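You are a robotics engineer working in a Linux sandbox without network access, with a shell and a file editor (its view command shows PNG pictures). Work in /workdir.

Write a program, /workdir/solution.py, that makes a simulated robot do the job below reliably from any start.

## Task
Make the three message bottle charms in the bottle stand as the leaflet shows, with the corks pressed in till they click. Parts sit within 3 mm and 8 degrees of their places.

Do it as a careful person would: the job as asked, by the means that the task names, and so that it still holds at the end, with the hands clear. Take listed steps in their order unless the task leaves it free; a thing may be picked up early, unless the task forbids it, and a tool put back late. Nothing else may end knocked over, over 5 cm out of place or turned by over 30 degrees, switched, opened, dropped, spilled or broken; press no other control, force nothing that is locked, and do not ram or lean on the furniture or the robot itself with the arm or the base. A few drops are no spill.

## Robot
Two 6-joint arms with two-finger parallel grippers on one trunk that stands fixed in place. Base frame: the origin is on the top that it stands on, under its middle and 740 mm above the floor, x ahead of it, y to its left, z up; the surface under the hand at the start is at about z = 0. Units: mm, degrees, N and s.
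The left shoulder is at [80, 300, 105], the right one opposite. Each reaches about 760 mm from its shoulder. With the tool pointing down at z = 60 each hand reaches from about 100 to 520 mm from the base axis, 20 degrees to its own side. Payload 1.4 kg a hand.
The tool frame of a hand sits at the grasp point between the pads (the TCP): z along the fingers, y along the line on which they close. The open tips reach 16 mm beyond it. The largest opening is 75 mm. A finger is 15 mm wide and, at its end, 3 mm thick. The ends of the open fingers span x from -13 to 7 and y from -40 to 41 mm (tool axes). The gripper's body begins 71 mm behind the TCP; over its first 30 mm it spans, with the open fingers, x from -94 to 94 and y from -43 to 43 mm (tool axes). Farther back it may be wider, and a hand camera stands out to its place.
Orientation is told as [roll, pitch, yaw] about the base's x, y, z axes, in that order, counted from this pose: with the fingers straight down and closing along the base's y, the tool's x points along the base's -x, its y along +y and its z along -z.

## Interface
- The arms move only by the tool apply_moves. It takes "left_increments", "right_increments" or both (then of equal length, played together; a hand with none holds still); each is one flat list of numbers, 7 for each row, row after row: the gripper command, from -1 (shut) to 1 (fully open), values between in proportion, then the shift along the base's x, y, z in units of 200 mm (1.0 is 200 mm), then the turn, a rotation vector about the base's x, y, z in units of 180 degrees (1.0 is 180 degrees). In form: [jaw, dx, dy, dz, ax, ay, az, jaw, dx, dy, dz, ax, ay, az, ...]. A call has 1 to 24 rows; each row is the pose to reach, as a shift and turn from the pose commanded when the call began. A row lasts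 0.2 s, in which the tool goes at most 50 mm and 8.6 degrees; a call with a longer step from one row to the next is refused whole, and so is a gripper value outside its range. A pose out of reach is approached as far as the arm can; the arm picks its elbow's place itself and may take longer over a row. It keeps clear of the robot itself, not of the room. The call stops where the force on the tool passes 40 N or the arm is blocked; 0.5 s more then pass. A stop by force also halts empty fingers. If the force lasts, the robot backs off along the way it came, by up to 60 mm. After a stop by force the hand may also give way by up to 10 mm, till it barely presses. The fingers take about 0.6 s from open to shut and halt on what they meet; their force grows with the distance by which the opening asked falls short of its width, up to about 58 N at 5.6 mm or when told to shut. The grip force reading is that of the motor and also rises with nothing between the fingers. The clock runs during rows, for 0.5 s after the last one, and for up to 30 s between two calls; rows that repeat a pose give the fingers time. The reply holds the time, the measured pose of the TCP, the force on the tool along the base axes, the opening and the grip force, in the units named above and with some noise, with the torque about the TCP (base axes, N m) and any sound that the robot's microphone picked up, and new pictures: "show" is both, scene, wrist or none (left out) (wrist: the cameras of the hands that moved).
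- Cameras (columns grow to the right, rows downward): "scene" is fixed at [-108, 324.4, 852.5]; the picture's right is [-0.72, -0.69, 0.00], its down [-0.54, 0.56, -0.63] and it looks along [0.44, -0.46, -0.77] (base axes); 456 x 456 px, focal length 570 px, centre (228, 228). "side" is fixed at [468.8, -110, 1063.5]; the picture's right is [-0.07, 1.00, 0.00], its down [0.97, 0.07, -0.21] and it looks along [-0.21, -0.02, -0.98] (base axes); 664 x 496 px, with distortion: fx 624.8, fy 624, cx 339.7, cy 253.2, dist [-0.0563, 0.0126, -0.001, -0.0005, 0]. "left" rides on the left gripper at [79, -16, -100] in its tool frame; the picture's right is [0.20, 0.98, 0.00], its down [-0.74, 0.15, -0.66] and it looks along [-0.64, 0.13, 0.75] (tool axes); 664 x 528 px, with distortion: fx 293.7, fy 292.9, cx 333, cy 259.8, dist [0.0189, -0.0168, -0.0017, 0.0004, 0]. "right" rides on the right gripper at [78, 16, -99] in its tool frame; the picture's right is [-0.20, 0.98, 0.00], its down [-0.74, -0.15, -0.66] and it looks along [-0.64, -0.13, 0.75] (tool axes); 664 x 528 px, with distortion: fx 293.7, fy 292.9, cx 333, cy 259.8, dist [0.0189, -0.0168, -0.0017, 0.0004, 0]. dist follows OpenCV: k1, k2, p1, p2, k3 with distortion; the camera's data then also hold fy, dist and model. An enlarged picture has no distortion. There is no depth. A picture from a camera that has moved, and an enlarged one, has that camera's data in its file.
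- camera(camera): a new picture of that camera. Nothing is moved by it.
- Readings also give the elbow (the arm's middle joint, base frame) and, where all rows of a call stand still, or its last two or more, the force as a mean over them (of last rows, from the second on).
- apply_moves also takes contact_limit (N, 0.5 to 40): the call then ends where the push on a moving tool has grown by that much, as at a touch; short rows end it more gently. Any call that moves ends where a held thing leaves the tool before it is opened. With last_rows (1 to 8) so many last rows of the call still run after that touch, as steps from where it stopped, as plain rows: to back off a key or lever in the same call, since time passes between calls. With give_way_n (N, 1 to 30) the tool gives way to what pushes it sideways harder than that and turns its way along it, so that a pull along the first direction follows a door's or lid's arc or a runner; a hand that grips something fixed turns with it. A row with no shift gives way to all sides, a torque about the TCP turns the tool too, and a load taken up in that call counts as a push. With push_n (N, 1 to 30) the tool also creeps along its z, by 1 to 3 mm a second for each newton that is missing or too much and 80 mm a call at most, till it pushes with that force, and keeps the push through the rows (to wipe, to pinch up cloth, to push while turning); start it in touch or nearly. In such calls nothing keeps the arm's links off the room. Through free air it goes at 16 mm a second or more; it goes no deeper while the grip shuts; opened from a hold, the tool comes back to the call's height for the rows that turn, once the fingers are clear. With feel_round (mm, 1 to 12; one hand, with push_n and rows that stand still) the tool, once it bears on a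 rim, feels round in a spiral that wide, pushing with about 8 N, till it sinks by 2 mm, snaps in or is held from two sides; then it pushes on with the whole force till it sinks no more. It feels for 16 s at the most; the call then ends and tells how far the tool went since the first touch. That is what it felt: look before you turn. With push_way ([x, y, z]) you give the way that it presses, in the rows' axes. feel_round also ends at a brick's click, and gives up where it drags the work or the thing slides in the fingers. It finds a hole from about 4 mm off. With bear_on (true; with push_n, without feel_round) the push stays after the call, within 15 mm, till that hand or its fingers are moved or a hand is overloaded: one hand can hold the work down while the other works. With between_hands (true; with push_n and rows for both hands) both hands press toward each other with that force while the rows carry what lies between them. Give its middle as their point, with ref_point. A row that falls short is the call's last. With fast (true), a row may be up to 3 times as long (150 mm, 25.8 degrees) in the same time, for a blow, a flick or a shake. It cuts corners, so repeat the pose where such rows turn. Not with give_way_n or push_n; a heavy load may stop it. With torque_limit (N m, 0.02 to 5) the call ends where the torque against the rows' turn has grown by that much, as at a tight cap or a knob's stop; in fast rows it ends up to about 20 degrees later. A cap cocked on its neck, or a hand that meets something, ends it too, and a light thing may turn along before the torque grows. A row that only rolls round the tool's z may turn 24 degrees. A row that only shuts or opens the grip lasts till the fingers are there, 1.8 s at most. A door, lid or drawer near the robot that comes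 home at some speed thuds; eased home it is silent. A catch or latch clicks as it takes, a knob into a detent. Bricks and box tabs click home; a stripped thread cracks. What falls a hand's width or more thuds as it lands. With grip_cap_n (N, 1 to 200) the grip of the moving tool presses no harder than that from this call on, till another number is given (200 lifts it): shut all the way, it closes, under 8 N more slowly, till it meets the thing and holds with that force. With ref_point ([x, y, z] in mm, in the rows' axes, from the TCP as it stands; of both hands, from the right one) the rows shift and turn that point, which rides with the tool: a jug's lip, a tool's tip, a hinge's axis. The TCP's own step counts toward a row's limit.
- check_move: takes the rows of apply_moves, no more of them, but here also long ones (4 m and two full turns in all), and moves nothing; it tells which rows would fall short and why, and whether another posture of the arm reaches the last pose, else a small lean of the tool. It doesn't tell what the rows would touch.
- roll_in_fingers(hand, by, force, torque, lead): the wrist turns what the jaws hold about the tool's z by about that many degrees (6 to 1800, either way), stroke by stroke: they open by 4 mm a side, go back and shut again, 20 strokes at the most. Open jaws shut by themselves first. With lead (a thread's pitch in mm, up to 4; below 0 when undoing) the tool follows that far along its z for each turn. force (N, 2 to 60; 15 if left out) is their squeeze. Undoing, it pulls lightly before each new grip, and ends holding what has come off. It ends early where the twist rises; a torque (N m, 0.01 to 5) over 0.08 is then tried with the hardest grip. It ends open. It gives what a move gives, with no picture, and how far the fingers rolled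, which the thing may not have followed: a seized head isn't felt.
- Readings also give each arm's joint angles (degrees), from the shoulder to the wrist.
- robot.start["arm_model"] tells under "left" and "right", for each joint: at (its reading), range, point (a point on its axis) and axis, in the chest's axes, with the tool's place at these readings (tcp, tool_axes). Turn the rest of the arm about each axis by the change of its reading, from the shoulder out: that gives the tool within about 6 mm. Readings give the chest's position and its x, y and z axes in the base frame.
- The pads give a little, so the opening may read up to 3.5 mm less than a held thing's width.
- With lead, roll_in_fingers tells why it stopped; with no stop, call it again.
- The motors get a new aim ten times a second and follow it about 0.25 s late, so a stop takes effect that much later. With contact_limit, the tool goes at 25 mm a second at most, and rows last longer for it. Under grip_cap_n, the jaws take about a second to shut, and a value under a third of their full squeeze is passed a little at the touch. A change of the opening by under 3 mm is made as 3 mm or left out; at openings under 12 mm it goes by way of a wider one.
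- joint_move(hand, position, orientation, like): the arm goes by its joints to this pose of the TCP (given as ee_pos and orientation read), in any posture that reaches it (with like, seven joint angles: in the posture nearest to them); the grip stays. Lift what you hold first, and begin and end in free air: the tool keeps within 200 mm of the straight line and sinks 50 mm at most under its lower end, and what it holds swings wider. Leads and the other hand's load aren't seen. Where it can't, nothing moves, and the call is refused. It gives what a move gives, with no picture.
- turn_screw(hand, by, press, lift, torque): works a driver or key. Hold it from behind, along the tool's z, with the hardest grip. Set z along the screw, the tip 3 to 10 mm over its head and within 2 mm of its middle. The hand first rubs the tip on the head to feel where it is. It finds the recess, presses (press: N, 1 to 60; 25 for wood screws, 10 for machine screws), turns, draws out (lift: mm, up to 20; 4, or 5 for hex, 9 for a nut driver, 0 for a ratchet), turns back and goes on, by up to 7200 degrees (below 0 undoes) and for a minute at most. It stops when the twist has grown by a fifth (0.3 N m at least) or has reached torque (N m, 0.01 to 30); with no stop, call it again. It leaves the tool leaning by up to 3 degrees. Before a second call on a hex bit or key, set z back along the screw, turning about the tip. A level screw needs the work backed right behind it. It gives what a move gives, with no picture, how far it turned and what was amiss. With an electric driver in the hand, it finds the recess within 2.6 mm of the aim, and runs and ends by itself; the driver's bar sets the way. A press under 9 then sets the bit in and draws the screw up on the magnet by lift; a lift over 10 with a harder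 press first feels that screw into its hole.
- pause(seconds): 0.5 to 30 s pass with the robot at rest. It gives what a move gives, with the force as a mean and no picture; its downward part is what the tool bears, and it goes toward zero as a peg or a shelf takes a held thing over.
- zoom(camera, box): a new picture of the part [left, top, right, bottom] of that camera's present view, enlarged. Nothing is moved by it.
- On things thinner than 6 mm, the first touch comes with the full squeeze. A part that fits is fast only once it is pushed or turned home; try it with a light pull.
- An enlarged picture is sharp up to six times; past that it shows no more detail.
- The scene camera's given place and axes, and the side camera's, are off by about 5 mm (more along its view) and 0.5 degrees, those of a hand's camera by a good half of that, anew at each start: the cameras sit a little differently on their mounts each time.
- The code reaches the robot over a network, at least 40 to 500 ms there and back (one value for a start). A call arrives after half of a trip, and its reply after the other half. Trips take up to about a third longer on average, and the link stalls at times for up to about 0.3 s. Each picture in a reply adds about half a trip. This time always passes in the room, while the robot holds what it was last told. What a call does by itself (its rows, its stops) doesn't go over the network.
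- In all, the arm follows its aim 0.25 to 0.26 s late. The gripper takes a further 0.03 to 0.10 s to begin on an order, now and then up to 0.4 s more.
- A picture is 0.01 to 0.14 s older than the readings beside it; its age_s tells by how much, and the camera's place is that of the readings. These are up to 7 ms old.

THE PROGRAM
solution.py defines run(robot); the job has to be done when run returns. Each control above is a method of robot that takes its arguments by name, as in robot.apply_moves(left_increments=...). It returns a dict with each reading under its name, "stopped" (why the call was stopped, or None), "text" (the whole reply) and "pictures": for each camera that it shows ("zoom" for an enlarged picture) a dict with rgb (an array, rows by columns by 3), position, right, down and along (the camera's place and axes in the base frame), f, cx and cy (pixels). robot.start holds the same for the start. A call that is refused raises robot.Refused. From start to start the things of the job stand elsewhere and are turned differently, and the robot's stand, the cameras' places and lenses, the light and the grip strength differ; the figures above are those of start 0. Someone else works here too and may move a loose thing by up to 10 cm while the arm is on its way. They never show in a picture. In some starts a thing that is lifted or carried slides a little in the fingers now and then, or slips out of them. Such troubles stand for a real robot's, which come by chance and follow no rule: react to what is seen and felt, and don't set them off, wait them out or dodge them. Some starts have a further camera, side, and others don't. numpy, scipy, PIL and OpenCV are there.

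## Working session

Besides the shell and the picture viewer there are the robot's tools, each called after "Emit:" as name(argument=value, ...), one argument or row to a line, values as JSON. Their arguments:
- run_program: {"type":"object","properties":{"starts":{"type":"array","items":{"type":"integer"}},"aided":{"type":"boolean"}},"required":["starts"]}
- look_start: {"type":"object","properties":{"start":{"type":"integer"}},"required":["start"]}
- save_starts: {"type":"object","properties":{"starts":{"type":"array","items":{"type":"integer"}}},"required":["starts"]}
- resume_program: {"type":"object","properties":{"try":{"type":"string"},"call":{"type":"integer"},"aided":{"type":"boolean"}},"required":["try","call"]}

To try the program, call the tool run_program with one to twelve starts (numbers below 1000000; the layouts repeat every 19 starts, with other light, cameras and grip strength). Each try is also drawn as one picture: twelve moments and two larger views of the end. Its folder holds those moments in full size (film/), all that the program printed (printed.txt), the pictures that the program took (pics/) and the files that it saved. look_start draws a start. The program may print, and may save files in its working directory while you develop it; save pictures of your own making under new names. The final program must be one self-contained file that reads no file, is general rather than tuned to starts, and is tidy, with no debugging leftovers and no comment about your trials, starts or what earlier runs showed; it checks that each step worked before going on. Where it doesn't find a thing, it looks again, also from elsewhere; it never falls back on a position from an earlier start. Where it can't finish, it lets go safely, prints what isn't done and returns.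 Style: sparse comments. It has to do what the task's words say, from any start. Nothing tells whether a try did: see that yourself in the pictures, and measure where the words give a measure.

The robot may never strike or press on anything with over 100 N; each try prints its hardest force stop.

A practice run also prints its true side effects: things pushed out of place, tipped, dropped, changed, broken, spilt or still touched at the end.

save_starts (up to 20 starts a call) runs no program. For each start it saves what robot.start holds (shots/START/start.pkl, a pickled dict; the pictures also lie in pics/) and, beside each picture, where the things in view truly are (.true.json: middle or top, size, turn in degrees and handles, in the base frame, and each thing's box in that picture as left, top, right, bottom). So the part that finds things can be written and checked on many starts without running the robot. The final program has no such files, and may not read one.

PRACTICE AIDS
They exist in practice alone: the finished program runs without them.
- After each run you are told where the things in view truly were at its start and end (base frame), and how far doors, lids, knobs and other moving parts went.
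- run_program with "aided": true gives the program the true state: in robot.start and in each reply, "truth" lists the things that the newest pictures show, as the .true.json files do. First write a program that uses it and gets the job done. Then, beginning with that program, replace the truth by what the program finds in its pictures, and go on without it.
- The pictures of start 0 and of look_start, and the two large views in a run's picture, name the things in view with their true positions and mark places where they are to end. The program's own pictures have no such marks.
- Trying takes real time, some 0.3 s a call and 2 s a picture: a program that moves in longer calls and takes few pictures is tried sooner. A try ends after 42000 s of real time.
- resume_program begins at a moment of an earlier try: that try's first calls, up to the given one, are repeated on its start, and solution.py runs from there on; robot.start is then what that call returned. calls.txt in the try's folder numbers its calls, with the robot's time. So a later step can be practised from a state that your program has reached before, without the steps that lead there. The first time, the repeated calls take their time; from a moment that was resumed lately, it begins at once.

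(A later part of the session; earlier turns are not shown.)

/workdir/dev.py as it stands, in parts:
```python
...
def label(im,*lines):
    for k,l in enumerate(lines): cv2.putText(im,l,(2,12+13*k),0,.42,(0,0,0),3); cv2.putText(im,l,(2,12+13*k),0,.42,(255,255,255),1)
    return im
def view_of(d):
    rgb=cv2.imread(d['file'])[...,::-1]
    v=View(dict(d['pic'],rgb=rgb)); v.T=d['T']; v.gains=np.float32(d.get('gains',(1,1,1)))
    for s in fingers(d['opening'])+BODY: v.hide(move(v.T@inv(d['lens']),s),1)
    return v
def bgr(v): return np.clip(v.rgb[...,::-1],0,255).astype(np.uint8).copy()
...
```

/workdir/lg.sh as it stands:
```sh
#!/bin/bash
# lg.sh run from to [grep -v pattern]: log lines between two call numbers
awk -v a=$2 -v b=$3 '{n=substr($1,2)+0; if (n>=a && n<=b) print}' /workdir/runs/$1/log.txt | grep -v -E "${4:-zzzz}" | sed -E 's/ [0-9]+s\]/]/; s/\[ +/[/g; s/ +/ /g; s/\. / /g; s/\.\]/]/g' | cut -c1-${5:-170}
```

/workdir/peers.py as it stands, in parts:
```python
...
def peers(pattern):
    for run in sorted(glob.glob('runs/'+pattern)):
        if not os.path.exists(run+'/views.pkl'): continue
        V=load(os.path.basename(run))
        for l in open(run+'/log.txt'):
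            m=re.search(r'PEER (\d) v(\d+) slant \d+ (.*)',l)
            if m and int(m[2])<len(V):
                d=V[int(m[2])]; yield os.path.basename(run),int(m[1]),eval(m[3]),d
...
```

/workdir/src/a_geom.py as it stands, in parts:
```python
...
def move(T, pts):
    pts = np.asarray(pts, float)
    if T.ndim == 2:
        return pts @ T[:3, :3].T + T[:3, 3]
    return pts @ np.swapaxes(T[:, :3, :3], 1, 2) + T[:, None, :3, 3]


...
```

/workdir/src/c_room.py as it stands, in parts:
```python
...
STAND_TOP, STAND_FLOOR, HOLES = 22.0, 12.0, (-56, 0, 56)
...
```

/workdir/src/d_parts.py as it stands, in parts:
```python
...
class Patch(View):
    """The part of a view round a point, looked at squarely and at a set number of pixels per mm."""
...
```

Emit:
run_program(
  starts=[600,601,602,603,604,605,606,607,608,609,610,611],
)

```text
start 600: the program ran to its end; ended at 806 s after 552 calls; force stops 0; side effects: none; picture: runs/056_start600/film.png
truly, at the start (base frame, mm): charm bottle middle [296.0, -5.0, 37.0], turned 36.0 degrees; pink glass pearl middle [444.0, -646.0, 7.0], turned 110.0 degrees; blue paper scroll middle [410.0, -665.0, 23.0], turned -50.0 degrees; charm bottle middle [306.0, 77.0, 37.0], turned 47.0 degrees; yellow glass pearl middle [305.0, -559.0, 15.0], turned 144.0 degrees; green paper scroll middle [450.0, -518.0, 15.0], turned 24.0 degrees; charm bottle middle [383.0, 91.0, 29.0], turned 73.0 degrees; teal glass pearl middle [338.0, -583.0, 15.0], turned -23.0 degrees; red paper scroll middle [383.0, -434.0, 23.0], turned -78.0 degrees; cork stopper middle [368.0, -151.0, 18.0], turned -15.0 degrees; cork stopper middle [458.0, -146.0, 11.0], turned -27.0 degrees; cork stopper middle [255.0, -143.0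, 18.0], turned 89.0 degrees; floral fabric middle [337.0, 230.0, 24.0], its own corners [[270.0, 320.0, 5.0], [211.0, 224.0, 0.0], [350.0, 141.0, 26.0], [460.0, 143.0, 1.0]], 23% lying open; black glass pearl middle [257.0, -527.0, 18.0], turned -90.0 degrees; scroll board middle [307.0, -552.0, 9.0], turned -90.0 degrees; purple paper scroll middle [367.0, -577.0, 23.0], turned -90.0 degrees
truly, at the end (base frame, mm): charm bottle middle [267.0, -240.0, 41.0], turned -1.0 degrees; pink glass pearl middle [268.0, -240.0, 22.0], turned 122.0 degrees; blue paper scroll middle [267.0, -240.0, 43.0], turned 2.0 degrees; charm bottle middle [267.0, -297.0, 41.0], turned -10.0 degrees; yellow glass pearl middle [268.0, -296.0, 22.0], turned -170.0 degrees; green paper scroll middle [267.0, -297.0, 43.0], turned 72.0 degrees; charm bottle middle [267.0, -352.0, 41.0], turned 43.0 degrees; teal glass pearl middle [267.0, -353.0, 22.0], turned -39.0 degrees; red paper scroll middle [266.0, -352.0, 43.0], turned -81.0 degrees; cork stopper middle [267.0, -297.0, 76.0], turned 92.0 degrees; cork stopper middle [267.0, -352.0, 76.0], turned -94.0 degrees; cork stopper middle [267.0, -240.0, 76.0], turned 88.0 degrees; bottle stand middle [267.0, -297.0, 11.0], turned -90.0 degrees; floral fabric middle [337.0, 230.0, 24.0], its own corners [[270.0, 320.0, 5.0], [211.0, 224.0, 0.0], [350.0, 141.0, 26.0], [460.0, 143.0, 1.0]], 23% lying open; stamp leaflet middle [539.0, 639.0, 403.0], turned -90.0 degrees; bottle charm leaflet middle [580.0, -315.0, 133.0], turned -89.0 degrees

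start 601: the program ran to its end; ended at 844 s after 596 calls; force stops 0; side effects: none; picture: runs/056_start601/film.png
truly, at the start (base frame, mm): charm bottle middle [522.0, 102.0, 10.0], turned 86.0 degrees; pink glass pearl middle [352.0, -471.0, 15.0], turned -132.0 degrees; blue paper scroll middle [331.0, -385.0, 23.0], turned 23.0 degrees; charm bottle middle [433.0, -44.0, 37.0], turned -27.0 degrees; yellow glass pearl middle [493.0, -501.0, 7.0], turned -91.0 degrees; green paper scroll middle [337.0, -347.0, 23.0], turned -164.0 degrees; charm bottle middle [325.0, -50.0, 37.0], turned -59.0 degrees; teal glass pearl middle [418.0, -553.0, 15.0], turned 109.0 degrees; red paper scroll middle [435.0, -473.0, 23.0], turned -140.0 degrees; cork stopper middle [418.0, 179.0, 18.0], turned -114.0 degrees; cork stopper middle [355.0, 144.0, 18.0], turned -53.0 degrees; cork stopper middle [462.0, 77.0, 18.0], turned -99.0 degrees; floral fabric middle [387.0, 330.0, 24.0], its own corners [[320.0, 420.0, 5.0], [261.0, 324.0, 0.0], [400.0, 241.0, 26.0], [510.0, 243.0, 1.0]], 23% lying open; black glass pearl middle [299.0, -419.0, 18.0], turned -91.0 degrees; scroll board middle [348.0, -444.0, 9.0], turned -91.0 degrees; purple paper scroll middle [408.0, -470.0, 23.0], turned -91.0 degrees
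truly, at the end (base frame, mm): charm bottle middle [316.0, -252.0, 41.0], turned 36.0 degrees; pink glass pearl middle [317.0, -142.0, 22.0], turned -58.0 degrees; blue paper scroll middle [318.0, -141.0, 43.0], turned 71.0 degrees; charm bottle middle [316.0, -197.0, 41.0], turned -44.0 degrees; yellow glass pearl middle [316.0, -198.0, 22.0], turned -52.0 degrees; green paper scroll middle [317.0, -196.0, 43.0], turned -131.0 degrees; charm bottle middle [317.0, -141.0, 41.0], turned -160.0 degrees; teal glass pearl middle [317.0, -252.0, 22.0], turned -155.0 degrees; red paper scroll middle [315.0, -253.0, 43.0], turned -106.0 degrees; cork stopper middle [316.0, -252.0, 76.0], turned 90.0 degrees; cork stopper middle [316.0, -197.0, 76.0], turned 89.0 degrees; cork stopper middle [317.0, -141.0, 76.0], turned 90.0 degrees; black glass pearl middle [297.0, -418.0, 18.0], turned -91.0 degrees; bottle stand middle [316.0, -197.0, 11.0], turned -91.0 degrees; floral fabric middle [387.0, 330.0, 24.0], its own corners [[320.0, 420.0, 5.0], [261.0, 324.0, 0.0], [400.0, 241.0, 26.0], [510.0, 243.0, 1.0]], 23% lying open; scroll board middle [347.0, -444.0, 9.0], turned -91.0 degrees
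T396 install cork 0 the cork sits badly in the fingers

start 602: the program ran to its end; ended at 944 s after 657 calls; force stops 0; side effects: none; picture: runs/056_start602/film.png
truly, at the start (base frame, mm): charm bottle middle [420.0, -13.0, 10.0], turned 89.0 degrees; pink glass pearl middle [223.0, -369.0, 7.0], turned -2.0 degrees; blue paper scroll middle [271.0, -566.0, 23.0], turned 58.0 degrees; charm bottle middle [382.0, 181.0, 10.0], turned 179.0 degrees; yellow glass pearl middle [288.0, -461.0, 15.0], turned 153.0 degrees; green paper scroll middle [225.0, -415.0, 23.0], turned 165.0 degrees; charm bottle middle [262.0, 120.0, 37.0], turned -113.0 degrees; teal glass pearl middle [240.0, -571.0, 15.0], turned -61.0 degrees; red paper scroll middle [237.0, -494.0, 23.0], turned -18.0 degrees; cork stopper middle [402.0, 86.0, 10.0], turned -101.0 degrees; cork stopper middle [466.0, -57.0, 10.0], turned 8.0 degrees; cork stopper middle [209.0, 125.0, 18.0], turned 39.0 degrees; bottle charm leaflet middle [521.0, -321.0, 133.0], turned -91.0 degrees; floral fabric middle [288.0, 280.0, 22.0], its own corners [[221.0, 371.0, 6.0], [161.0, 274.0, 0.0], [300.0, 191.0, 23.0], [410.0, 196.0, 1.0]], 23% lying open; bottle stand middle [217.0, -247.0, 11.0], turned -90.0 degrees; purple paper scroll middle [317.0, -527.0, 23.0], turned -90.0 degrees
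truly, at the end (base frame, mm): charm bottle middle [217.0, -246.0, 41.0], turned -179.0 degrees; pink glass pearl middle [216.0, -191.0, 22.0], turned 125.0 degrees; blue paper scroll middle [217.0, -192.0, 43.0], turned 142.0 degrees; charm bottle middle [217.0, -303.0, 41.0], turned 123.0 degrees; yellow glass pearl middle [218.0, -247.0, 22.0], turned 125.0 degrees; green paper scroll middle [216.0, -246.0, 43.0], turned 171.0 degrees; charm bottle middle [217.0, -191.0, 41.0], turned -173.0 degrees; teal glass pearl middle [216.0, -302.0, 21.0], turned -67.0 degrees; red paper scroll middle [218.0, -303.0, 43.0], turned 6.0 degrees; cork stopper middle [217.0, -246.0, 76.0], turned 91.0 degrees; cork stopper middle [217.0, -191.0, 76.0], turned -88.0 degrees; cork stopper middle [217.0, -303.0, 76.0], turned 90.0 degrees; floral fabric middle [288.0, 280.0, 22.0], its own corners [[221.0, 370.0, 5.0], [161.0, 274.0, 0.0], [300.0, 190.0, 23.0], [410.0, 196.0, 2.0]], 23% lying open; bottle stand middle [217.0, -247.0, 11.0], turned -90.0 degrees; bottle charm leaflet middle [521.0, -321.0, 133.0], turned -91.0 degrees

start 603: the program ran to its end; ended at 998 s after 681 calls; force stops 0; side effects: none; picture: runs/056_start603/film.png
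truly, at the start (base frame, mm): charm bottle middle [417.0, -26.0, 10.0], turned -88.0 degrees; pink glass pearl middle [192.0, -452.0, 15.0], turned 63.0 degrees; blue paper scroll middle [289.0, -589.0, 23.0], turned -18.0 degrees; charm bottle middle [374.0, -101.0, 37.0], turned 17.0 degrees; green paper scroll middle [351.0, -513.0, 23.0], turned 6.0 degrees; charm bottle middle [349.0, 136.0, 10.0], turned 169.0 degrees; teal glass pearl middle [257.0, -485.0, 15.0], turned 93.0 degrees; red paper scroll middle [379.0, -535.0, 23.0], turned -84.0 degrees; cork stopper middle [340.0, -233.0, 10.0], turned -78.0 degrees; cork stopper middle [459.0, 58.0, 10.0], turned 10.0 degrees; cork stopper middle [238.0, -203.0, 10.0], turned -91.0 degrees; black glass pearl middle [207.0, -527.0, 18.0], turned -90.0 degrees; scroll board middle [257.0, -552.0, 9.0], turned -90.0 degrees; floral fabric middle [287.0, 230.0, 23.0], its own corners [[220.0, 320.0, 5.0], [161.0, 224.0, 0.0], [297.0, 142.0, 24.0], [409.0, 142.0, 2.0]], 22% lying open; purple paper scroll middle [317.0, -577.0, 23.0], turned -90.0 degrees; bottle stand middle [217.0, -297.0, 11.0], turned -90.0 degrees
truly, at the end (base frame, mm): charm bottle middle [218.0, -297.0, 41.0], turned 19.0 degrees; pink glass pearl middle [217.0, -242.0, 22.0], turned 137.0 degrees; blue paper scroll middle [217.0, -240.0, 43.0], turned 47.0 degrees; charm bottle middle [217.0, -241.0, 41.0], turned -23.0 degrees; yellow glass pearl middle [218.0, -297.0, 22.0], turned -52.0 degrees; green paper scroll middle [217.0, -298.0, 43.0], turned 28.0 degrees; charm bottle middle [218.0, -353.0, 41.0], turned -23.0 degrees; teal glass pearl middle [218.0, -353.0, 22.0], turned 125.0 degrees; red paper scroll middle [217.0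, -352.0, 43.0], turned -75.0 degrees; cork stopper middle [218.0, -297.0, 76.0], turned -92.0 degrees; cork stopper middle [218.0, -353.0, 76.0], turned 90.0 degrees; cork stopper middle [217.0, -241.0, 76.0], turned -88.0 degrees; floral fabric middle [286.0, 230.0, 23.0], its own corners [[220.0, 320.0, 5.0], [161.0, 224.0, 0.0], [294.0, 144.0, 24.0], [410.0, 142.0, 2.0]], 23% lying open; bottle stand middle [217.0, -297.0, 11.0], turned -90.0 degrees; bottle charm leaflet middle [526.0, -302.0, 133.0], turned -91.0 degrees

start 604: the program ran to its end; ended at 938 s after 597 calls; force stops 0; side effects: none; picture: runs/056_start604/film.png
truly, at the start (base frame, mm): charm bottle middle [329.0, 154.0, 37.0], turned 102.0 degrees; pink glass pearl middle [398.0, -587.0, 7.0], turned 11.0 degrees; blue paper scroll middle [394.0, -313.0, 6.0], turned 0.0 degrees; charm bottle middle [339.0, 20.0, 37.0], turned 148.0 degrees; yellow glass pearl middle [372.0, -505.0, 15.0], turned 161.0 degrees; green paper scroll middle [370.0, -379.0, 23.0], turned 45.0 degrees; charm bottle middle [518.0, 112.0, 10.0], turned 90.0 degrees; teal glass pearl middle [454.0, -404.0, 15.0], turned -55.0 degrees; red paper scroll middle [329.0, -344.0, 23.0], turned -27.0 degrees; cork stopper middle [483.0, 138.0, 10.0], turned 112.0 degrees; cork stopper middle [496.0, 45.0, 10.0], turned 26.0 degrees; cork stopper middle [345.0, 85.0, 18.0], turned -120.0 degrees; floral fabric middle [387.0, 330.0, 24.0], its own corners [[320.0, 420.0, 5.0], [261.0, 324.0, 0.0], [400.0, 241.0, 26.0], [510.0, 243.0, 1.0]], 23% lying open; bottle stand middle [317.0, -197.0, 11.0], turned -90.0 degrees; black glass pearl middle [307.0, -427.0, 18.0], turned -90.0 degrees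; scroll board middle [357.0, -452.0, 9.0], turned -90.0 degrees
truly, at the end (base frame, mm): charm bottle middle [317.0, -197.0, 41.0], turned 88.0 degrees; pink glass pearl middle [317.0, -141.0, 22.0], turned 123.0 degrees; blue paper scroll middle [319.0, -142.0, 43.0], turned 23.0 degrees; charm bottle middle [317.0, -141.0, 41.0], turned 136.0 degrees; yellow glass pearl middle [318.0, -198.0, 22.0], turned -110.0 degrees; green paper scroll middle [316.0, -196.0, 43.0], turned 76.0 degrees; charm bottle middle [318.0, -253.0, 41.0], turned 89.0 degrees; teal glass pearl middle [318.0, -254.0, 22.0], turned -39.0 degrees; red paper scroll middle [317.0, -253.0, 43.0], turned -10.0 degrees; cork stopper middle [318.0, -253.0, 76.0], turned 88.0 degrees; cork stopper middle [317.0, -197.0, 76.0], turned -88.0 degrees; cork stopper middle [317.0, -141.0, 76.0], turned 88.0 degrees; floral fabric middle [387.0, 330.0, 24.0], its own corners [[320.0, 420.0, 5.0], [261.0, 324.0, 0.0], [400.0, 241.0, 26.0], [510.0, 243.0, 1.0]], 23% lying open; bottle stand middle [317.0, -197.0, 11.0], turned -90.0 degrees; black glass pearl middle [307.0, -427.0, 18.0], turned -90.0 degrees

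start 605: the program ran to its end; ended at 800 s after 595 calls; force stops 0; side effects: none; picture: runs/056_start605/film.png
truly, at the start (base frame, mm): charm bottle middle [539.0, 150.0, 10.0], turned -89.0 degrees; pink glass pearl middle [354.0, -515.0, 15.0], turned 86.0 degrees; blue paper scroll middle [324.0, -487.0, 23.0], turned -176.0 degrees; charm bottle middle [328.0, -59.0, 37.0], turned 165.0 degrees; yellow glass pearl middle [454.0, -583.0, 7.0], turned -40.0 degrees; green paper scroll middle [346.0, -390.0, 23.0], turned -26.0 degrees; charm bottle middle [320.0, 192.0, 29.0], turned -21.0 degrees; teal glass pearl middle [433.0, -525.0, 15.0], turned -134.0 degrees; red paper scroll middle [467.0, -339.0, 23.0], turned 36.0 degrees; cork stopper middle [472.0, 77.0, 18.0], turned -1.0 degrees; cork stopper middle [539.0, 78.0, 10.0], turned -136.0 degrees; cork stopper middle [382.0, -10.0, 18.0], turned 129.0 degrees; floral fabric middle [387.0, 330.0, 24.0], its own corners [[320.0, 420.0, 5.0], [261.0, 324.0, 0.0], [400.0, 241.0, 26.0], [510.0, 243.0, 1.0]], 23% lying open; black glass pearl middle [293.0, -407.0, 18.0], turned -89.0 degrees; scroll board middle [343.0, -431.0, 9.0], turned -89.0 degrees; purple paper scroll middle [404.0, -455.0, 23.0], turned -89.0 degrees
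truly, at the end (base frame, mm): charm bottle middle [317.0, -253.0, 41.0], turned -83.0 degrees; pink glass pearl middle [318.0, -140.0, 22.0], turned 169.0 degrees; blue paper scroll middle [316.0, -141.0, 43.0], turned -102.0 degrees; charm bottle middle [317.0, -141.0, 41.0], turned 159.0 degrees; yellow glass pearl middle [316.0, -197.0, 22.0], turned 125.0 degrees; green paper scroll middle [318.0, -196.0, 43.0], turned 11.0 degrees; charm bottle middle [317.0, -197.0, 41.0], turned -63.0 degrees; teal glass pearl middle [316.0, -253.0, 21.0], turned -103.0 degrees; red paper scroll middle [318.0, -253.0, 43.0], turned 56.0 degrees; cork stopper middle [317.0, -197.0, 76.0], turned 91.0 degrees; cork stopper middle [317.0, -253.0, 76.0], turned 87.0 degrees; cork stopper middle [317.0, -141.0, 76.0], turned 88.0 degrees; black glass pearl middle [293.0, -406.0, 18.0], turned -89.0 degrees; bottle stand middle [317.0, -197.0, 11.0], turned -90.0 degrees; floral fabric middle [387.0, 330.0, 24.0], its own corners [[320.0, 420.0, 5.0], [261.0, 324.0, 0.0], [400.0, 241.0, 26.0], [510.0, 243.0, 1.0]], 23% lying open; scroll board middle [343.0, -430.0, 9.0], turned -89.0 degrees

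start 606: the program ran to its end; ended at 788 s after 602 calls; force stops 0; side effects: none; picture: runs/056_start606/film.png
truly, at the start (base frame, mm): charm bottle middle [500.0, -47.0, 10.0], turned 90.0 degrees; pink glass pearl middle [449.0, -587.0, 7.0], turned 3.0 degrees; blue paper scroll middle [478.0, -372.0, 23.0], turned 0.0 degrees; charm bottle middle [456.0, -15.0, 37.0], turned 95.0 degrees; yellow glass pearl middle [466.0, -548.0, 15.0], turned -68.0 degrees; green paper scroll middle [386.0, -621.0, 15.0], turned 116.0 degrees; charm bottle middle [455.0, 70.0, 37.0], turned -106.0 degrees; teal glass pearl middle [367.0, -351.0, 15.0], turned -58.0 degrees; red paper scroll middle [496.0, -477.0, 15.0], turned 129.0 degrees; cork stopper middle [350.0, 33.0, 18.0], turned 39.0 degrees; cork stopper middle [414.0, -74.0, 18.0], turned -145.0 degrees; cork stopper middle [335.0, -62.0, 18.0], turned 96.0 degrees; floral fabric middle [387.0, 330.0, 24.0], its own corners [[320.0, 420.0, 5.0], [261.0, 324.0, 0.0], [400.0, 241.0, 26.0], [510.0, 243.0, 1.0]], 23% lying open; black glass pearl middle [307.0, -427.0, 18.0], turned -90.0 degrees; scroll board middle [357.0, -452.0, 9.0], turned -90.0 degrees; purple paper scroll middle [417.0, -477.0, 23.0], turned -90.0 degrees
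truly, at the end (base frame, mm): charm bottle middle [317.0, -253.0, 41.0], turned 62.0 degrees; pink glass pearl middle [317.0, -142.0, 22.0], turned 112.0 degrees; blue paper scroll middle [317.0, -139.0, 43.0], turned 45.0 degrees; charm bottle middle [317.0, -141.0, 41.0], turned 90.0 degrees; green paper scroll middle [318.0, -197.0, 43.0], turned -174.0 degrees; charm bottle middle [317.0, -197.0, 41.0], turned -123.0 degrees; teal glass pearl middle [317.0, -253.0, 22.0], turned 78.0 degrees; red paper scroll middle [318.0, -252.0, 43.0], turned 162.0 degrees; cork stopper middle [317.0, -253.0, 76.0], turned 87.0 degrees; cork stopper middle [317.0, -197.0, 76.0], turned 88.0 degrees; cork stopper middle [317.0, -141.0, 76.0], turned 87.0 degrees; black glass pearl middle [307.0, -427.0, 18.0], turned -90.0 degrees; bottle stand middle [317.0, -197.0, 11.0], turned -90.0 degrees; floral fabric middle [387.0, 330.0, 24.0], its own corners [[320.0, 420.0, 5.0], [261.0, 324.0, 0.0], [400.0, 241.0, 26.0], [510.0, 243.0, 1.0]], 23% lying open

start 607: the program ran to its end; ended at 1189 s after 608 calls; force stops 0; side effects: none; picture: runs/056_start607/film.png
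truly, at the start (base frame, mm): charm bottle middle [335.0, -146.0, 10.0], turned 178.0 degrees; pink glass pearl middle [202.0, -394.0, 15.0], turned 117.0 degrees; blue paper scroll middle [393.0, -374.0, 15.0], turned 6.0 degrees; charm bottle middle [382.0, 102.0, 10.0], turned -100.0 degrees; yellow glass pearl middle [255.0, -569.0, 15.0], turned 38.0 degrees; green paper scroll middle [375.0, -635.0, 15.0], turned -71.0 degrees; charm bottle middle [274.0, -93.0, 37.0], turned 88.0 degrees; teal glass pearl middle [238.0, -637.0, 7.0], turned -66.0 degrees; red paper scroll middle [319.0, -636.0, 15.0], turned 142.0 degrees; cork stopper middle [235.0, -18.0, 18.0], turned 19.0 degrees; cork stopper middle [205.0, -96.0, 18.0], turned 90.0 degrees; cork stopper middle [359.0, 55.0, 11.0], turned 4.0 degrees; bottle charm leaflet middle [523.0, -307.0, 133.0], turned -92.0 degrees; floral fabric middle [287.0, 280.0, 24.0], its own corners [[220.0, 370.0, 5.0], [161.0, 274.0, 0.0], [300.0, 191.0, 26.0], [410.0, 193.0, 1.0]], 23% lying open; bottle stand middle [217.0, -247.0, 11.0], turned -90.0 degrees; purple paper scroll middle [317.0, -527.0, 23.0], turned -90.0 degrees
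truly, at the end (base frame, mm): charm bottle middle [217.0, -247.0, 41.0], turned 11.0 degrees; pink glass pearl middle [216.0, -192.0, 22.0], turned -130.0 degrees; blue paper scroll middle [218.0, -190.0, 43.0], turned 127.0 degrees; charm bottle middle [217.0, -303.0, 41.0], turned -81.0 degrees; yellow glass pearl middle [217.0, -247.0, 22.0], turned 111.0 degrees; green paper scroll middle [217.0, -246.0, 43.0], turned -27.0 degrees; charm bottle middle [217.0, -191.0, 41.0], turned 85.0 degrees; teal glass pearl middle [217.0, -302.0, 22.0], turned 11.0 degrees; red paper scroll middle [217.0, -304.0, 43.0], turned 172.0 degrees; cork stopper middle [217.0, -247.0, 76.0], turned -92.0 degrees; cork stopper middle [217.0, -191.0, 76.0], turned 90.0 degrees; cork stopper middle [217.0, -303.0, 76.0], turned -89.0 degrees; floral fabric middle [287.0, 280.0, 24.0], its own corners [[220.0, 370.0, 5.0], [161.0, 274.0, 0.0], [300.0, 191.0, 26.0], [410.0, 193.0, 1.0]], 23% lying open; bottle stand middle [217.0, -247.0, 11.0], turned -90.0 degrees; bottle charm leaflet middle [523.0, -307.0, 133.0], turned -92.0 degrees; black glass pearl middle [207.0, -477.0, 18.0], turned -90.0 degrees

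start 608: the program ran to its end; ended at 877 s after 662 calls; force stops 0; side effects: none; picture: runs/056_start608/film.png
truly, at the start (base frame, mm): charm bottle middle [416.0, 93.0, 37.0], turned -47.0 degrees; pink glass pearl middle [470.0, -383.0, 15.0], turned 142.0 degrees; blue paper scroll middle [360.0, -462.0, 23.0], turned -90.0 degrees; charm bottle middle [331.0, 181.0, 37.0], turned -79.0 degrees; yellow glass pearl middle [403.0, -343.0, 15.0], turned 149.0 degrees; green paper scroll middle [477.0, -412.0, 23.0], turned -156.0 degrees; charm bottle middle [331.0, 110.0, 37.0], turned 0.0 degrees; teal glass pearl middle [389.0, -444.0, 15.0], turned -115.0 degrees; red paper scroll middle [373.0, -517.0, 23.0], turned -116.0 degrees; cork stopper middle [321.0, -46.0, 18.0], turned 30.0 degrees; cork stopper middle [391.0, -34.0, 18.0], turned 21.0 degrees; cork stopper middle [410.0, 163.0, 18.0], turned 0.0 degrees; floral fabric middle [387.0, 330.0, 24.0], its own corners [[320.0, 420.0, 5.0], [261.0, 324.0, 0.0], [400.0, 241.0, 26.0], [510.0, 243.0, 1.0]], 23% lying open; black glass pearl middle [309.0, -438.0, 18.0], turned -90.0 degrees; scroll board middle [359.0, -462.0, 9.0], turned -90.0 degrees; purple paper scroll middle [419.0, -487.0, 23.0], turned -90.0 degrees
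truly, at the end (base frame, mm): charm bottle middle [317.0, -197.0, 41.0], turned -68.0 degrees; pink glass pearl middle [317.0, -142.0, 22.0], turned -112.0 degrees; blue paper scroll middle [317.0, -140.0, 43.0], turned -32.0 degrees; charm bottle middle [317.0, -253.0, 41.0], turned -135.0 degrees; yellow glass pearl middle [318.0, -196.0, 22.0], turned -130.0 degrees; green paper scroll middle [317.0, -198.0, 43.0], turned -112.0 degrees; charm bottle middle [317.0, -141.0, 41.0], turned -23.0 degrees; teal glass pearl middle [317.0, -254.0, 22.0], turned -110.0 degrees; red paper scroll middle [318.0, -252.0, 43.0], turned -69.0 degrees; cork stopper middle [317.0, -141.0, 76.0], turned -94.0 degrees; cork stopper middle [317.0, -197.0, 76.0], turned -93.0 degrees; cork stopper middle [317.0, -253.0, 76.0], turned -89.0 degrees; floral fabric middle [387.0, 330.0, 24.0], its own corners [[320.0, 420.0, 5.0], [261.0, 324.0, 0.0], [400.0, 241.0, 26.0], [510.0, 243.0, 1.0]], 23% lying open; bottle stand middle [317.0, -197.0, 11.0], turned -90.0 degrees; black glass pearl middle [309.0, -438.0, 18.0], turned -90.0 degrees
T543 install cork 2 the fingers missed the cork

start 609: the program ran to its end; ended at 966 s after 706 calls; force stops 0; side effects: none; picture: runs/056_start609/film.png
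truly, at the start (base frame, mm): charm bottle middle [451.0, -36.0, 37.0], turned 164.0 degrees; pink glass pearl middle [363.0, -413.0, 15.0], turned -123.0 degrees; blue paper scroll middle [459.0, -435.0, 23.0], turned 66.0 degrees; charm bottle middle [326.0, 144.0, 37.0], turned 7.0 degrees; yellow glass pearl middle [349.0, -319.0, 7.0], turned 35.0 degrees; green paper scroll middle [388.0, -456.0, 23.0], turned -97.0 degrees; charm bottle middle [341.0, 29.0, 37.0], turned 99.0 degrees; teal glass pearl middle [389.0, -365.0, 15.0], turned -63.0 degrees; red paper scroll middle [467.0, -375.0, 23.0], turned 155.0 degrees; cork stopper middle [476.0, 215.0, 10.0], turned -91.0 degrees; cork stopper middle [404.0, 143.0, 18.0], turned -83.0 degrees; cork stopper middle [378.0, 66.0, 18.0], turned -178.0 degrees; floral fabric middle [387.0, 330.0, 23.0], its own corners [[320.0, 420.0, 5.0], [261.0, 324.0, 0.0], [400.0, 241.0, 26.0], [513.0, 247.0, 2.0]], 23% lying open; bottle stand middle [317.0, -197.0, 11.0], turned -90.0 degrees; black glass pearl middle [307.0, -427.0, 18.0], turned -90.0 degrees; scroll board middle [357.0, -452.0, 9.0], turned -90.0 degrees
truly, at the end (base frame, mm): charm bottle middle [317.0, -197.0, 41.0], turned 152.0 degrees; pink glass pearl middle [318.0, -140.0, 22.0], turned -70.0 degrees; blue paper scroll middle [317.0, -141.0, 43.0], turned 125.0 degrees; charm bottle middle [317.0, -253.0, 41.0], turned -47.0 degrees; yellow glass pearl middle [318.0, -197.0, 22.0], turned -40.0 degrees; green paper scroll middle [317.0, -198.0, 43.0], turned -37.0 degrees; charm bottle middle [317.0, -141.0, 41.0], turned 76.0 degrees; teal glass pearl middle [318.0, -253.0, 22.0], turned -104.0 degrees; red paper scroll middle [317.0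, -254.0, 43.0], turned 159.0 degrees; cork stopper middle [317.0, -253.0, 76.0], turned -90.0 degrees; cork stopper middle [317.0, -197.0, 76.0], turned 91.0 degrees; cork stopper middle [317.0, -141.0, 76.0], turned -93.0 degrees; black glass pearl middle [307.0, -427.0, 18.0], turned -90.0 degrees; bottle stand middle [317.0, -197.0, 11.0], turned -90.0 degrees; floral fabric middle [387.0, 330.0, 23.0], its own corners [[320.0, 420.0, 5.0], [261.0, 324.0, 0.0], [399.0, 241.0, 26.0], [515.0, 248.0, 2.0]], 23% lying open; scroll board middle [357.0, -452.0, 9.0], turned -90.0 degrees
T610 install cork 2 no room to take the cork

start 610: the program ran to its end; ended at 826 s after 627 calls; force stops 0; side effects: none; picture: runs/056_start610/film.png
truly, at the start (base frame, mm): charm bottle middle [326.0, 74.0, 37.0], turned -165.0 degrees; pink glass pearl middle [342.0, -504.0, 15.0], turned -151.0 degrees; blue paper scroll middle [372.0, -457.0, 23.0], turned -111.0 degrees; charm bottle middle [395.0, 163.0, 37.0], turned 124.0 degrees; yellow glass pearl middle [449.0, -421.0, 15.0], turned 20.0 degrees; green paper scroll middle [463.0, -318.0, 15.0], turned 128.0 degrees; charm bottle middle [344.0, -77.0, 29.0], turned -30.0 degrees; teal glass pearl middle [441.0, -563.0, 15.0], turned -48.0 degrees; red paper scroll middle [459.0, -378.0, 23.0], turned 135.0 degrees; cork stopper middle [442.0, 5.0, 18.0], turned -48.0 degrees; cork stopper middle [527.0, 93.0, 10.0], turned 157.0 degrees; cork stopper middle [316.0, 160.0, 18.0], turned -78.0 degrees; floral fabric middle [387.0, 330.0, 24.0], its own corners [[320.0, 420.0, 5.0], [261.0, 324.0, 0.0], [400.0, 241.0, 26.0], [510.0, 243.0, 1.0]], 23% lying open; black glass pearl middle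 [303.0, -430.0, 18.0], turned -89.0 degrees; scroll board middle [353.0, -455.0, 9.0], turned -89.0 degrees; purple paper scroll middle [413.0, -479.0, 23.0], turned -89.0 degrees
truly, at the end (base frame, mm): charm bottle middle [317.0, -197.0, 41.0], turned 163.0 degrees; pink glass pearl middle [318.0, -140.0, 22.0], turned -83.0 degrees; blue paper scroll middle [317.0, -139.0, 43.0], turned -48.0 degrees; charm bottle middle [317.0, -252.0, 41.0], turned 77.0 degrees; yellow glass pearl middle [318.0, -198.0, 22.0], turned 27.0 degrees; green paper scroll middle [316.0, -196.0, 43.0], turned 151.0 degrees; charm bottle middle [317.0, -140.0, 41.0], turned -38.0 degrees; teal glass pearl middle [317.0, -254.0, 22.0], turned -7.0 degrees; red paper scroll middle [318.0, -252.0, 43.0], turned 158.0 degrees; cork stopper middle [317.0, -140.0, 76.0], turned -89.0 degrees; cork stopper middle [317.0, -252.0, 76.0], turned 88.0 degrees; cork stopper middle [317.0, -197.0, 76.0], turned 90.0 degrees; bottle stand middle [317.0, -197.0, 11.0], turned -90.0 degrees; floral fabric middle [387.0, 330.0, 24.0], its own corners [[320.0, 420.0, 5.0], [261.0, 324.0, 0.0], [400.0, 241.0, 26.0], [510.0, 243.0, 1.0]], 23% lying open

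start 611: the program ran to its end; ended at 810 s after 601 calls; force stops 0; side effects: none; picture: runs/056_start611/film.png
truly, at the start (base frame, mm): charm bottle middle [406.0, 96.0, 37.0], turned 16.0 degrees; pink glass pearl middle [311.0, -494.0, 15.0], turned 169.0 degrees; blue paper scroll middle [334.0, -604.0, 23.0], turned -9.0 degrees; charm bottle middle [303.0, -101.0, 37.0], turned 3.0 degrees; yellow glass pearl middle [417.0, -532.0, 15.0], turned -23.0 degrees; green paper scroll middle [409.0, -405.0, 23.0], turned -129.0 degrees; charm bottle middle [375.0, 143.0, 29.0], turned 99.0 degrees; teal glass pearl middle [293.0, -405.0, 15.0], turned 140.0 degrees; red paper scroll middle [400.0, -469.0, 23.0], turned -69.0 degrees; cork stopper middle [252.0, -97.0, 18.0], turned 3.0 degrees; cork stopper middle [454.0, 86.0, 10.0], turned 45.0 degrees; cork stopper middle [323.0, 118.0, 18.0], turned -52.0 degrees; floral fabric middle [337.0, 280.0, 24.0], its own corners [[270.0, 370.0, 5.0], [211.0, 274.0, 0.0], [350.0, 191.0, 26.0], [460.0, 193.0, 1.0]], 23% lying open; bottle charm leaflet middle [578.0, -278.0, 133.0], turned -91.0 degrees; bottle stand middle [267.0, -247.0, 11.0], turned -90.0 degrees; purple paper scroll middle [373.0, -537.0, 23.0], turned -82.0 degrees
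truly, at the end (base frame, mm): charm bottle middle [267.0, -247.0, 41.0], turned -47.0 degrees; pink glass pearl middle [268.0, -190.0, 22.0], turned -127.0 degrees; blue paper scroll middle [267.0, -192.0, 43.0], turned 65.0 degrees; charm bottle middle [267.0, -191.0, 41.0], turned -6.0 degrees; yellow glass pearl middle [266.0, -247.0, 22.0], turned -83.0 degrees; green paper scroll middle [268.0, -247.0, 43.0], turned -96.0 degrees; charm bottle middle [267.0, -303.0, 41.0], turned 35.0 degrees; red paper scroll middle [268.0, -304.0, 43.0], turned -46.0 degrees; cork stopper middle [267.0, -191.0, 76.0], turned -91.0 degrees; cork stopper middle [267.0, -303.0, 76.0], turned 87.0 degrees; cork stopper middle [267.0, -247.0, 76.0], turned 88.0 degrees; floral fabric middle [337.0, 280.0, 24.0], its own corners [[270.0, 370.0, 5.0], [211.0, 274.0, 0.0], [350.0, 191.0, 26.0], [460.0, 193.0, 1.0]], 23% lying open; bottle stand middle [267.0, -247.0, 11.0], turned -90.0 degrees
fabric 23 False
```

```bash
cd /workdir; cat peers.py | head -20; grep PEER runs/056_start606/log.txt | cut -c1-100; grep PEER runs/056_start611/log.txt | cut -c1-100; ./lg.sh 056_start608 530 560 "command|NOT f|TEXT|look|seated" 140 | head -24;  ./lg.sh 056_start609 596 630 "line|command|NOT f|TEXT|look|seated" 140 | head -14
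```

```text
from dev import *
import re
def peers(pattern):
    for run in sorted(glob.glob('runs/'+pattern)):
        if not os.path.exists(run+'/views.pkl'): continue
        V=load(os.path.basename(run))
        for l in open(run+'/log.txt'):
            m=re.search(r'PEER (\d) v(\d+) slant \d+ (.*)',l)
            if m and int(m[2])<len(V):
                d=V[int(m[2])]; yield os.path.basename(run),int(m[1]),eval(m[3]),d
if __name__=='__main__':
    ims=[]
    for run,slot,have,d in peers(sys.argv[1]):
        if len(have)>2: continue
        v=view_of(d); mouth=move(d['places']['stand'],(HOLES[slot],0,70))
        p=Patch(v,mouth,14,5); im=bgr(p)[:140,:140].copy(); ims.append(label(im,'%s s%d n%d'%(run[9:],slot,len(have))))
    while len(ims)%9: ims.append(ims[0]*0)
    cv2.imwrite('v/a.png',np.vstack([np.hstack(ims[k:k+9]) for k in range(0,len(ims),9)]))
[85 224s] PEER 0 v42 slant 0 []
[116 264s] PEER 1 v52 slant 0 []
[195 374s] PEER 2 v74 slant 0 []
[226 407s] PEER 0 v84 slant 0 ['bottle']
[255 439s] PEER 1 v94 slant 0 ['bottle']
[284 467s] PEER 2 v104 slant 0 ['bottle']
[315 500s] PEER 0 v114 slant 0 ['bottle', 'pearl']
[345 531s] PEER 1 v124 slant 1 ['bottle', 'pearl']
[374 562s] PEER 2 v134 slant 0 ['bottle', 'pearl']
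[455 674s] PEER 0 v158 slant 0 ['bottle', 'pearl', 'scroll']
[535 802s] PEER 1 v182 slant 0 ['bottle', 'pearl', 'scroll']
[592 882s] PEER 2 v200 slant 0 ['bottle', 'pearl', 'scroll']
[595 884s] PEER 0 v202 slant 0 ['bottle', 'cork', 'pearl', 'scroll']
[598 887s] PEER 1 v204 slant 0 ['bottle', 'cork', 'pearl', 'scroll']
[601 889s] PEER 2 v206 slant 0 ['bottle', 'cork', 'pearl', 'scroll']
[84 181s] PEER 0 v40 slant 0 []
[120 240s] PEER 1 v52 slant 1 []
[176 307s] PEER 2 v68 slant 1 []
[208 347s] PEER 0 v78 slant 0 ['bottle']
[240 385s] PEER 1 v88 slant 0 ['bottle']
[274 423s] PEER 2 v98 slant 0 ['bottle']
[303 459s] PEER 0 v108 slant 0 ['bottle', 'pearl']
[333 491s] PEER 1 v118 slant 0 ['bottle', 'pearl']
[364 523s] PEER 2 v128 slant 0 ['bottle', 'pearl']
[420 599s] PEER 0 v144 slant 0 ['bottle', 'pearl', 'scroll']
[485 679s] PEER 1 v164 slant 1 ['bottle', 'pearl', 'scroll']
[591 852s] PEER 2 v195 slant 0 ['bottle', 'pearl', 'scroll']
[594 855s] PEER 0 v197 slant 1 ['bottle', 'cork', 'pearl', 'scroll']
[597 858s] PEER 1 v199 slant 1 ['bottle', 'cork', 'pearl', 'scroll']
[600 860s] PEER 2 v201 slant 0 ['bottle', 'cork', 'pearl', 'scroll']
[530] jaw 27.5 {} 27.5 0.0
[533] follow f105 cork [402.1 -115.4 10.2] [-0.88 -0.48 -0.01] 
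[533] PLAN cork [402 -115 10] [-0.88 -0.48 -0 ] right up cost 56 at [-0 0 13.5] lean -48 open 33.5 fab 316 4s
[535] jaw 33.5 {} 35.1 0.0
[539] line right left [0.53 0.62 3.54] 0.56 F [0.2 -0.3 1.2] w 35.1
[540] line right left [0.53 1.14 0.72] 0.63 F [2.6 1 -1.2] w 35.1
[541] line right left [-0.97 -0.13 -0.27] 0.44 F [0.1 0.6 0.7] w 35.1
[542] line right left [0.14 0.24 -0.02] 0.44 F [-1 0.1 1.4] w 35.1
[543] jaw 0 {'grip_cap_n': 25} 0.0 9.1
[543] TROUBLE install cork 2 the fingers missed the cork
[544] jaw 9.0 {} 10.0 0.2
[545] BEGIN install cork 2 clock 727.4
[554] seen f109 cork [351.4 -195.6 8.8] [0.16 -0.99 0 ] q0.76 c0.88 m0.091 k-0.6 
[557] seen f110 cork [350.8 -194.8 10.5] [0.16 -0.99 0 ] q0.97 c0.78 m0.075 k0.9 
[557] PLAN cork [350 -195 10] [0.16 -0.99 0 ] right relay cost 109 at [3 0 11] lean -167 open 41.2 fab 379 5s
[558] jaw 41.2 {} 41.0 0.1
[596] push 26 F [-0.8 0.6 24.4] z 97.2 snapped
[597] eased F [-2.9 -0.9 10.9] z 98.9
[601] PEER 1 v235 slant 1 ['bottle', 'pearl', 'scroll']
[601] follow f140 cork [313.5 -200.2 76.4] [0 -0 1] 
[601] BEGIN install cork 2 clock 810.4
[605] seen f141 cork [470.6 216.4 15.9] [1 0 -0.01] q0.90 c0.98 m0.050 k0.5 
[606] PLAN cork [471 216 16] [1 -0 -0] left relay cost 154 at [0 0 12] lean 104 open 27.5 fab 3 3s
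[607] jaw 27.5 {} 27.4 0.1
[610] follow f143 cork [469.4 218.8 12.4] [1 -0 0] 
[610] TROUBLE install cork 2 no room to take the cork
[610] BEGIN install cork 2 clock 829.2
[613] seen f144 cork [470.4 220 11.1] [1 0.04 -0.07] q0.89 c0.98 m0.048 k0.7 
[613] PLAN cork [471 221 10] [1 0.02 -0.01] left relay cost 123 at [3 0 11] lean -144 open 41.2 fab 12 4s
[614] jaw 41.2 {} 41.4 0.0
```

```bash
cd /workdir; cat > pearls.py <<'E'
from peers import *
ims=[]
for pat in sys.argv[1:]:
    for run,slot,have,d in peers(pat):
        if have not in (['bottle'],['bottle','pearl']): continue
        v=view_of(d); mouth=move(d['places']['stand'],(HOLES[slot],0,70))
        im=bgr(Patch(v,mouth,14,5))[:140,:140].copy(); ims.append(label(im,'%s s%d n%d'%(run[9:],slot,len(have))))
while len(ims)%6: ims.append(ims[0]*0)
cv2.imwrite('v/a.png',np.vstack([np.hstack(ims[k:k+6]) for k in range(0,len(ims),6)]))
E
python3 pearls.py 056_start606 056_start611
```

```text
(no output)
```

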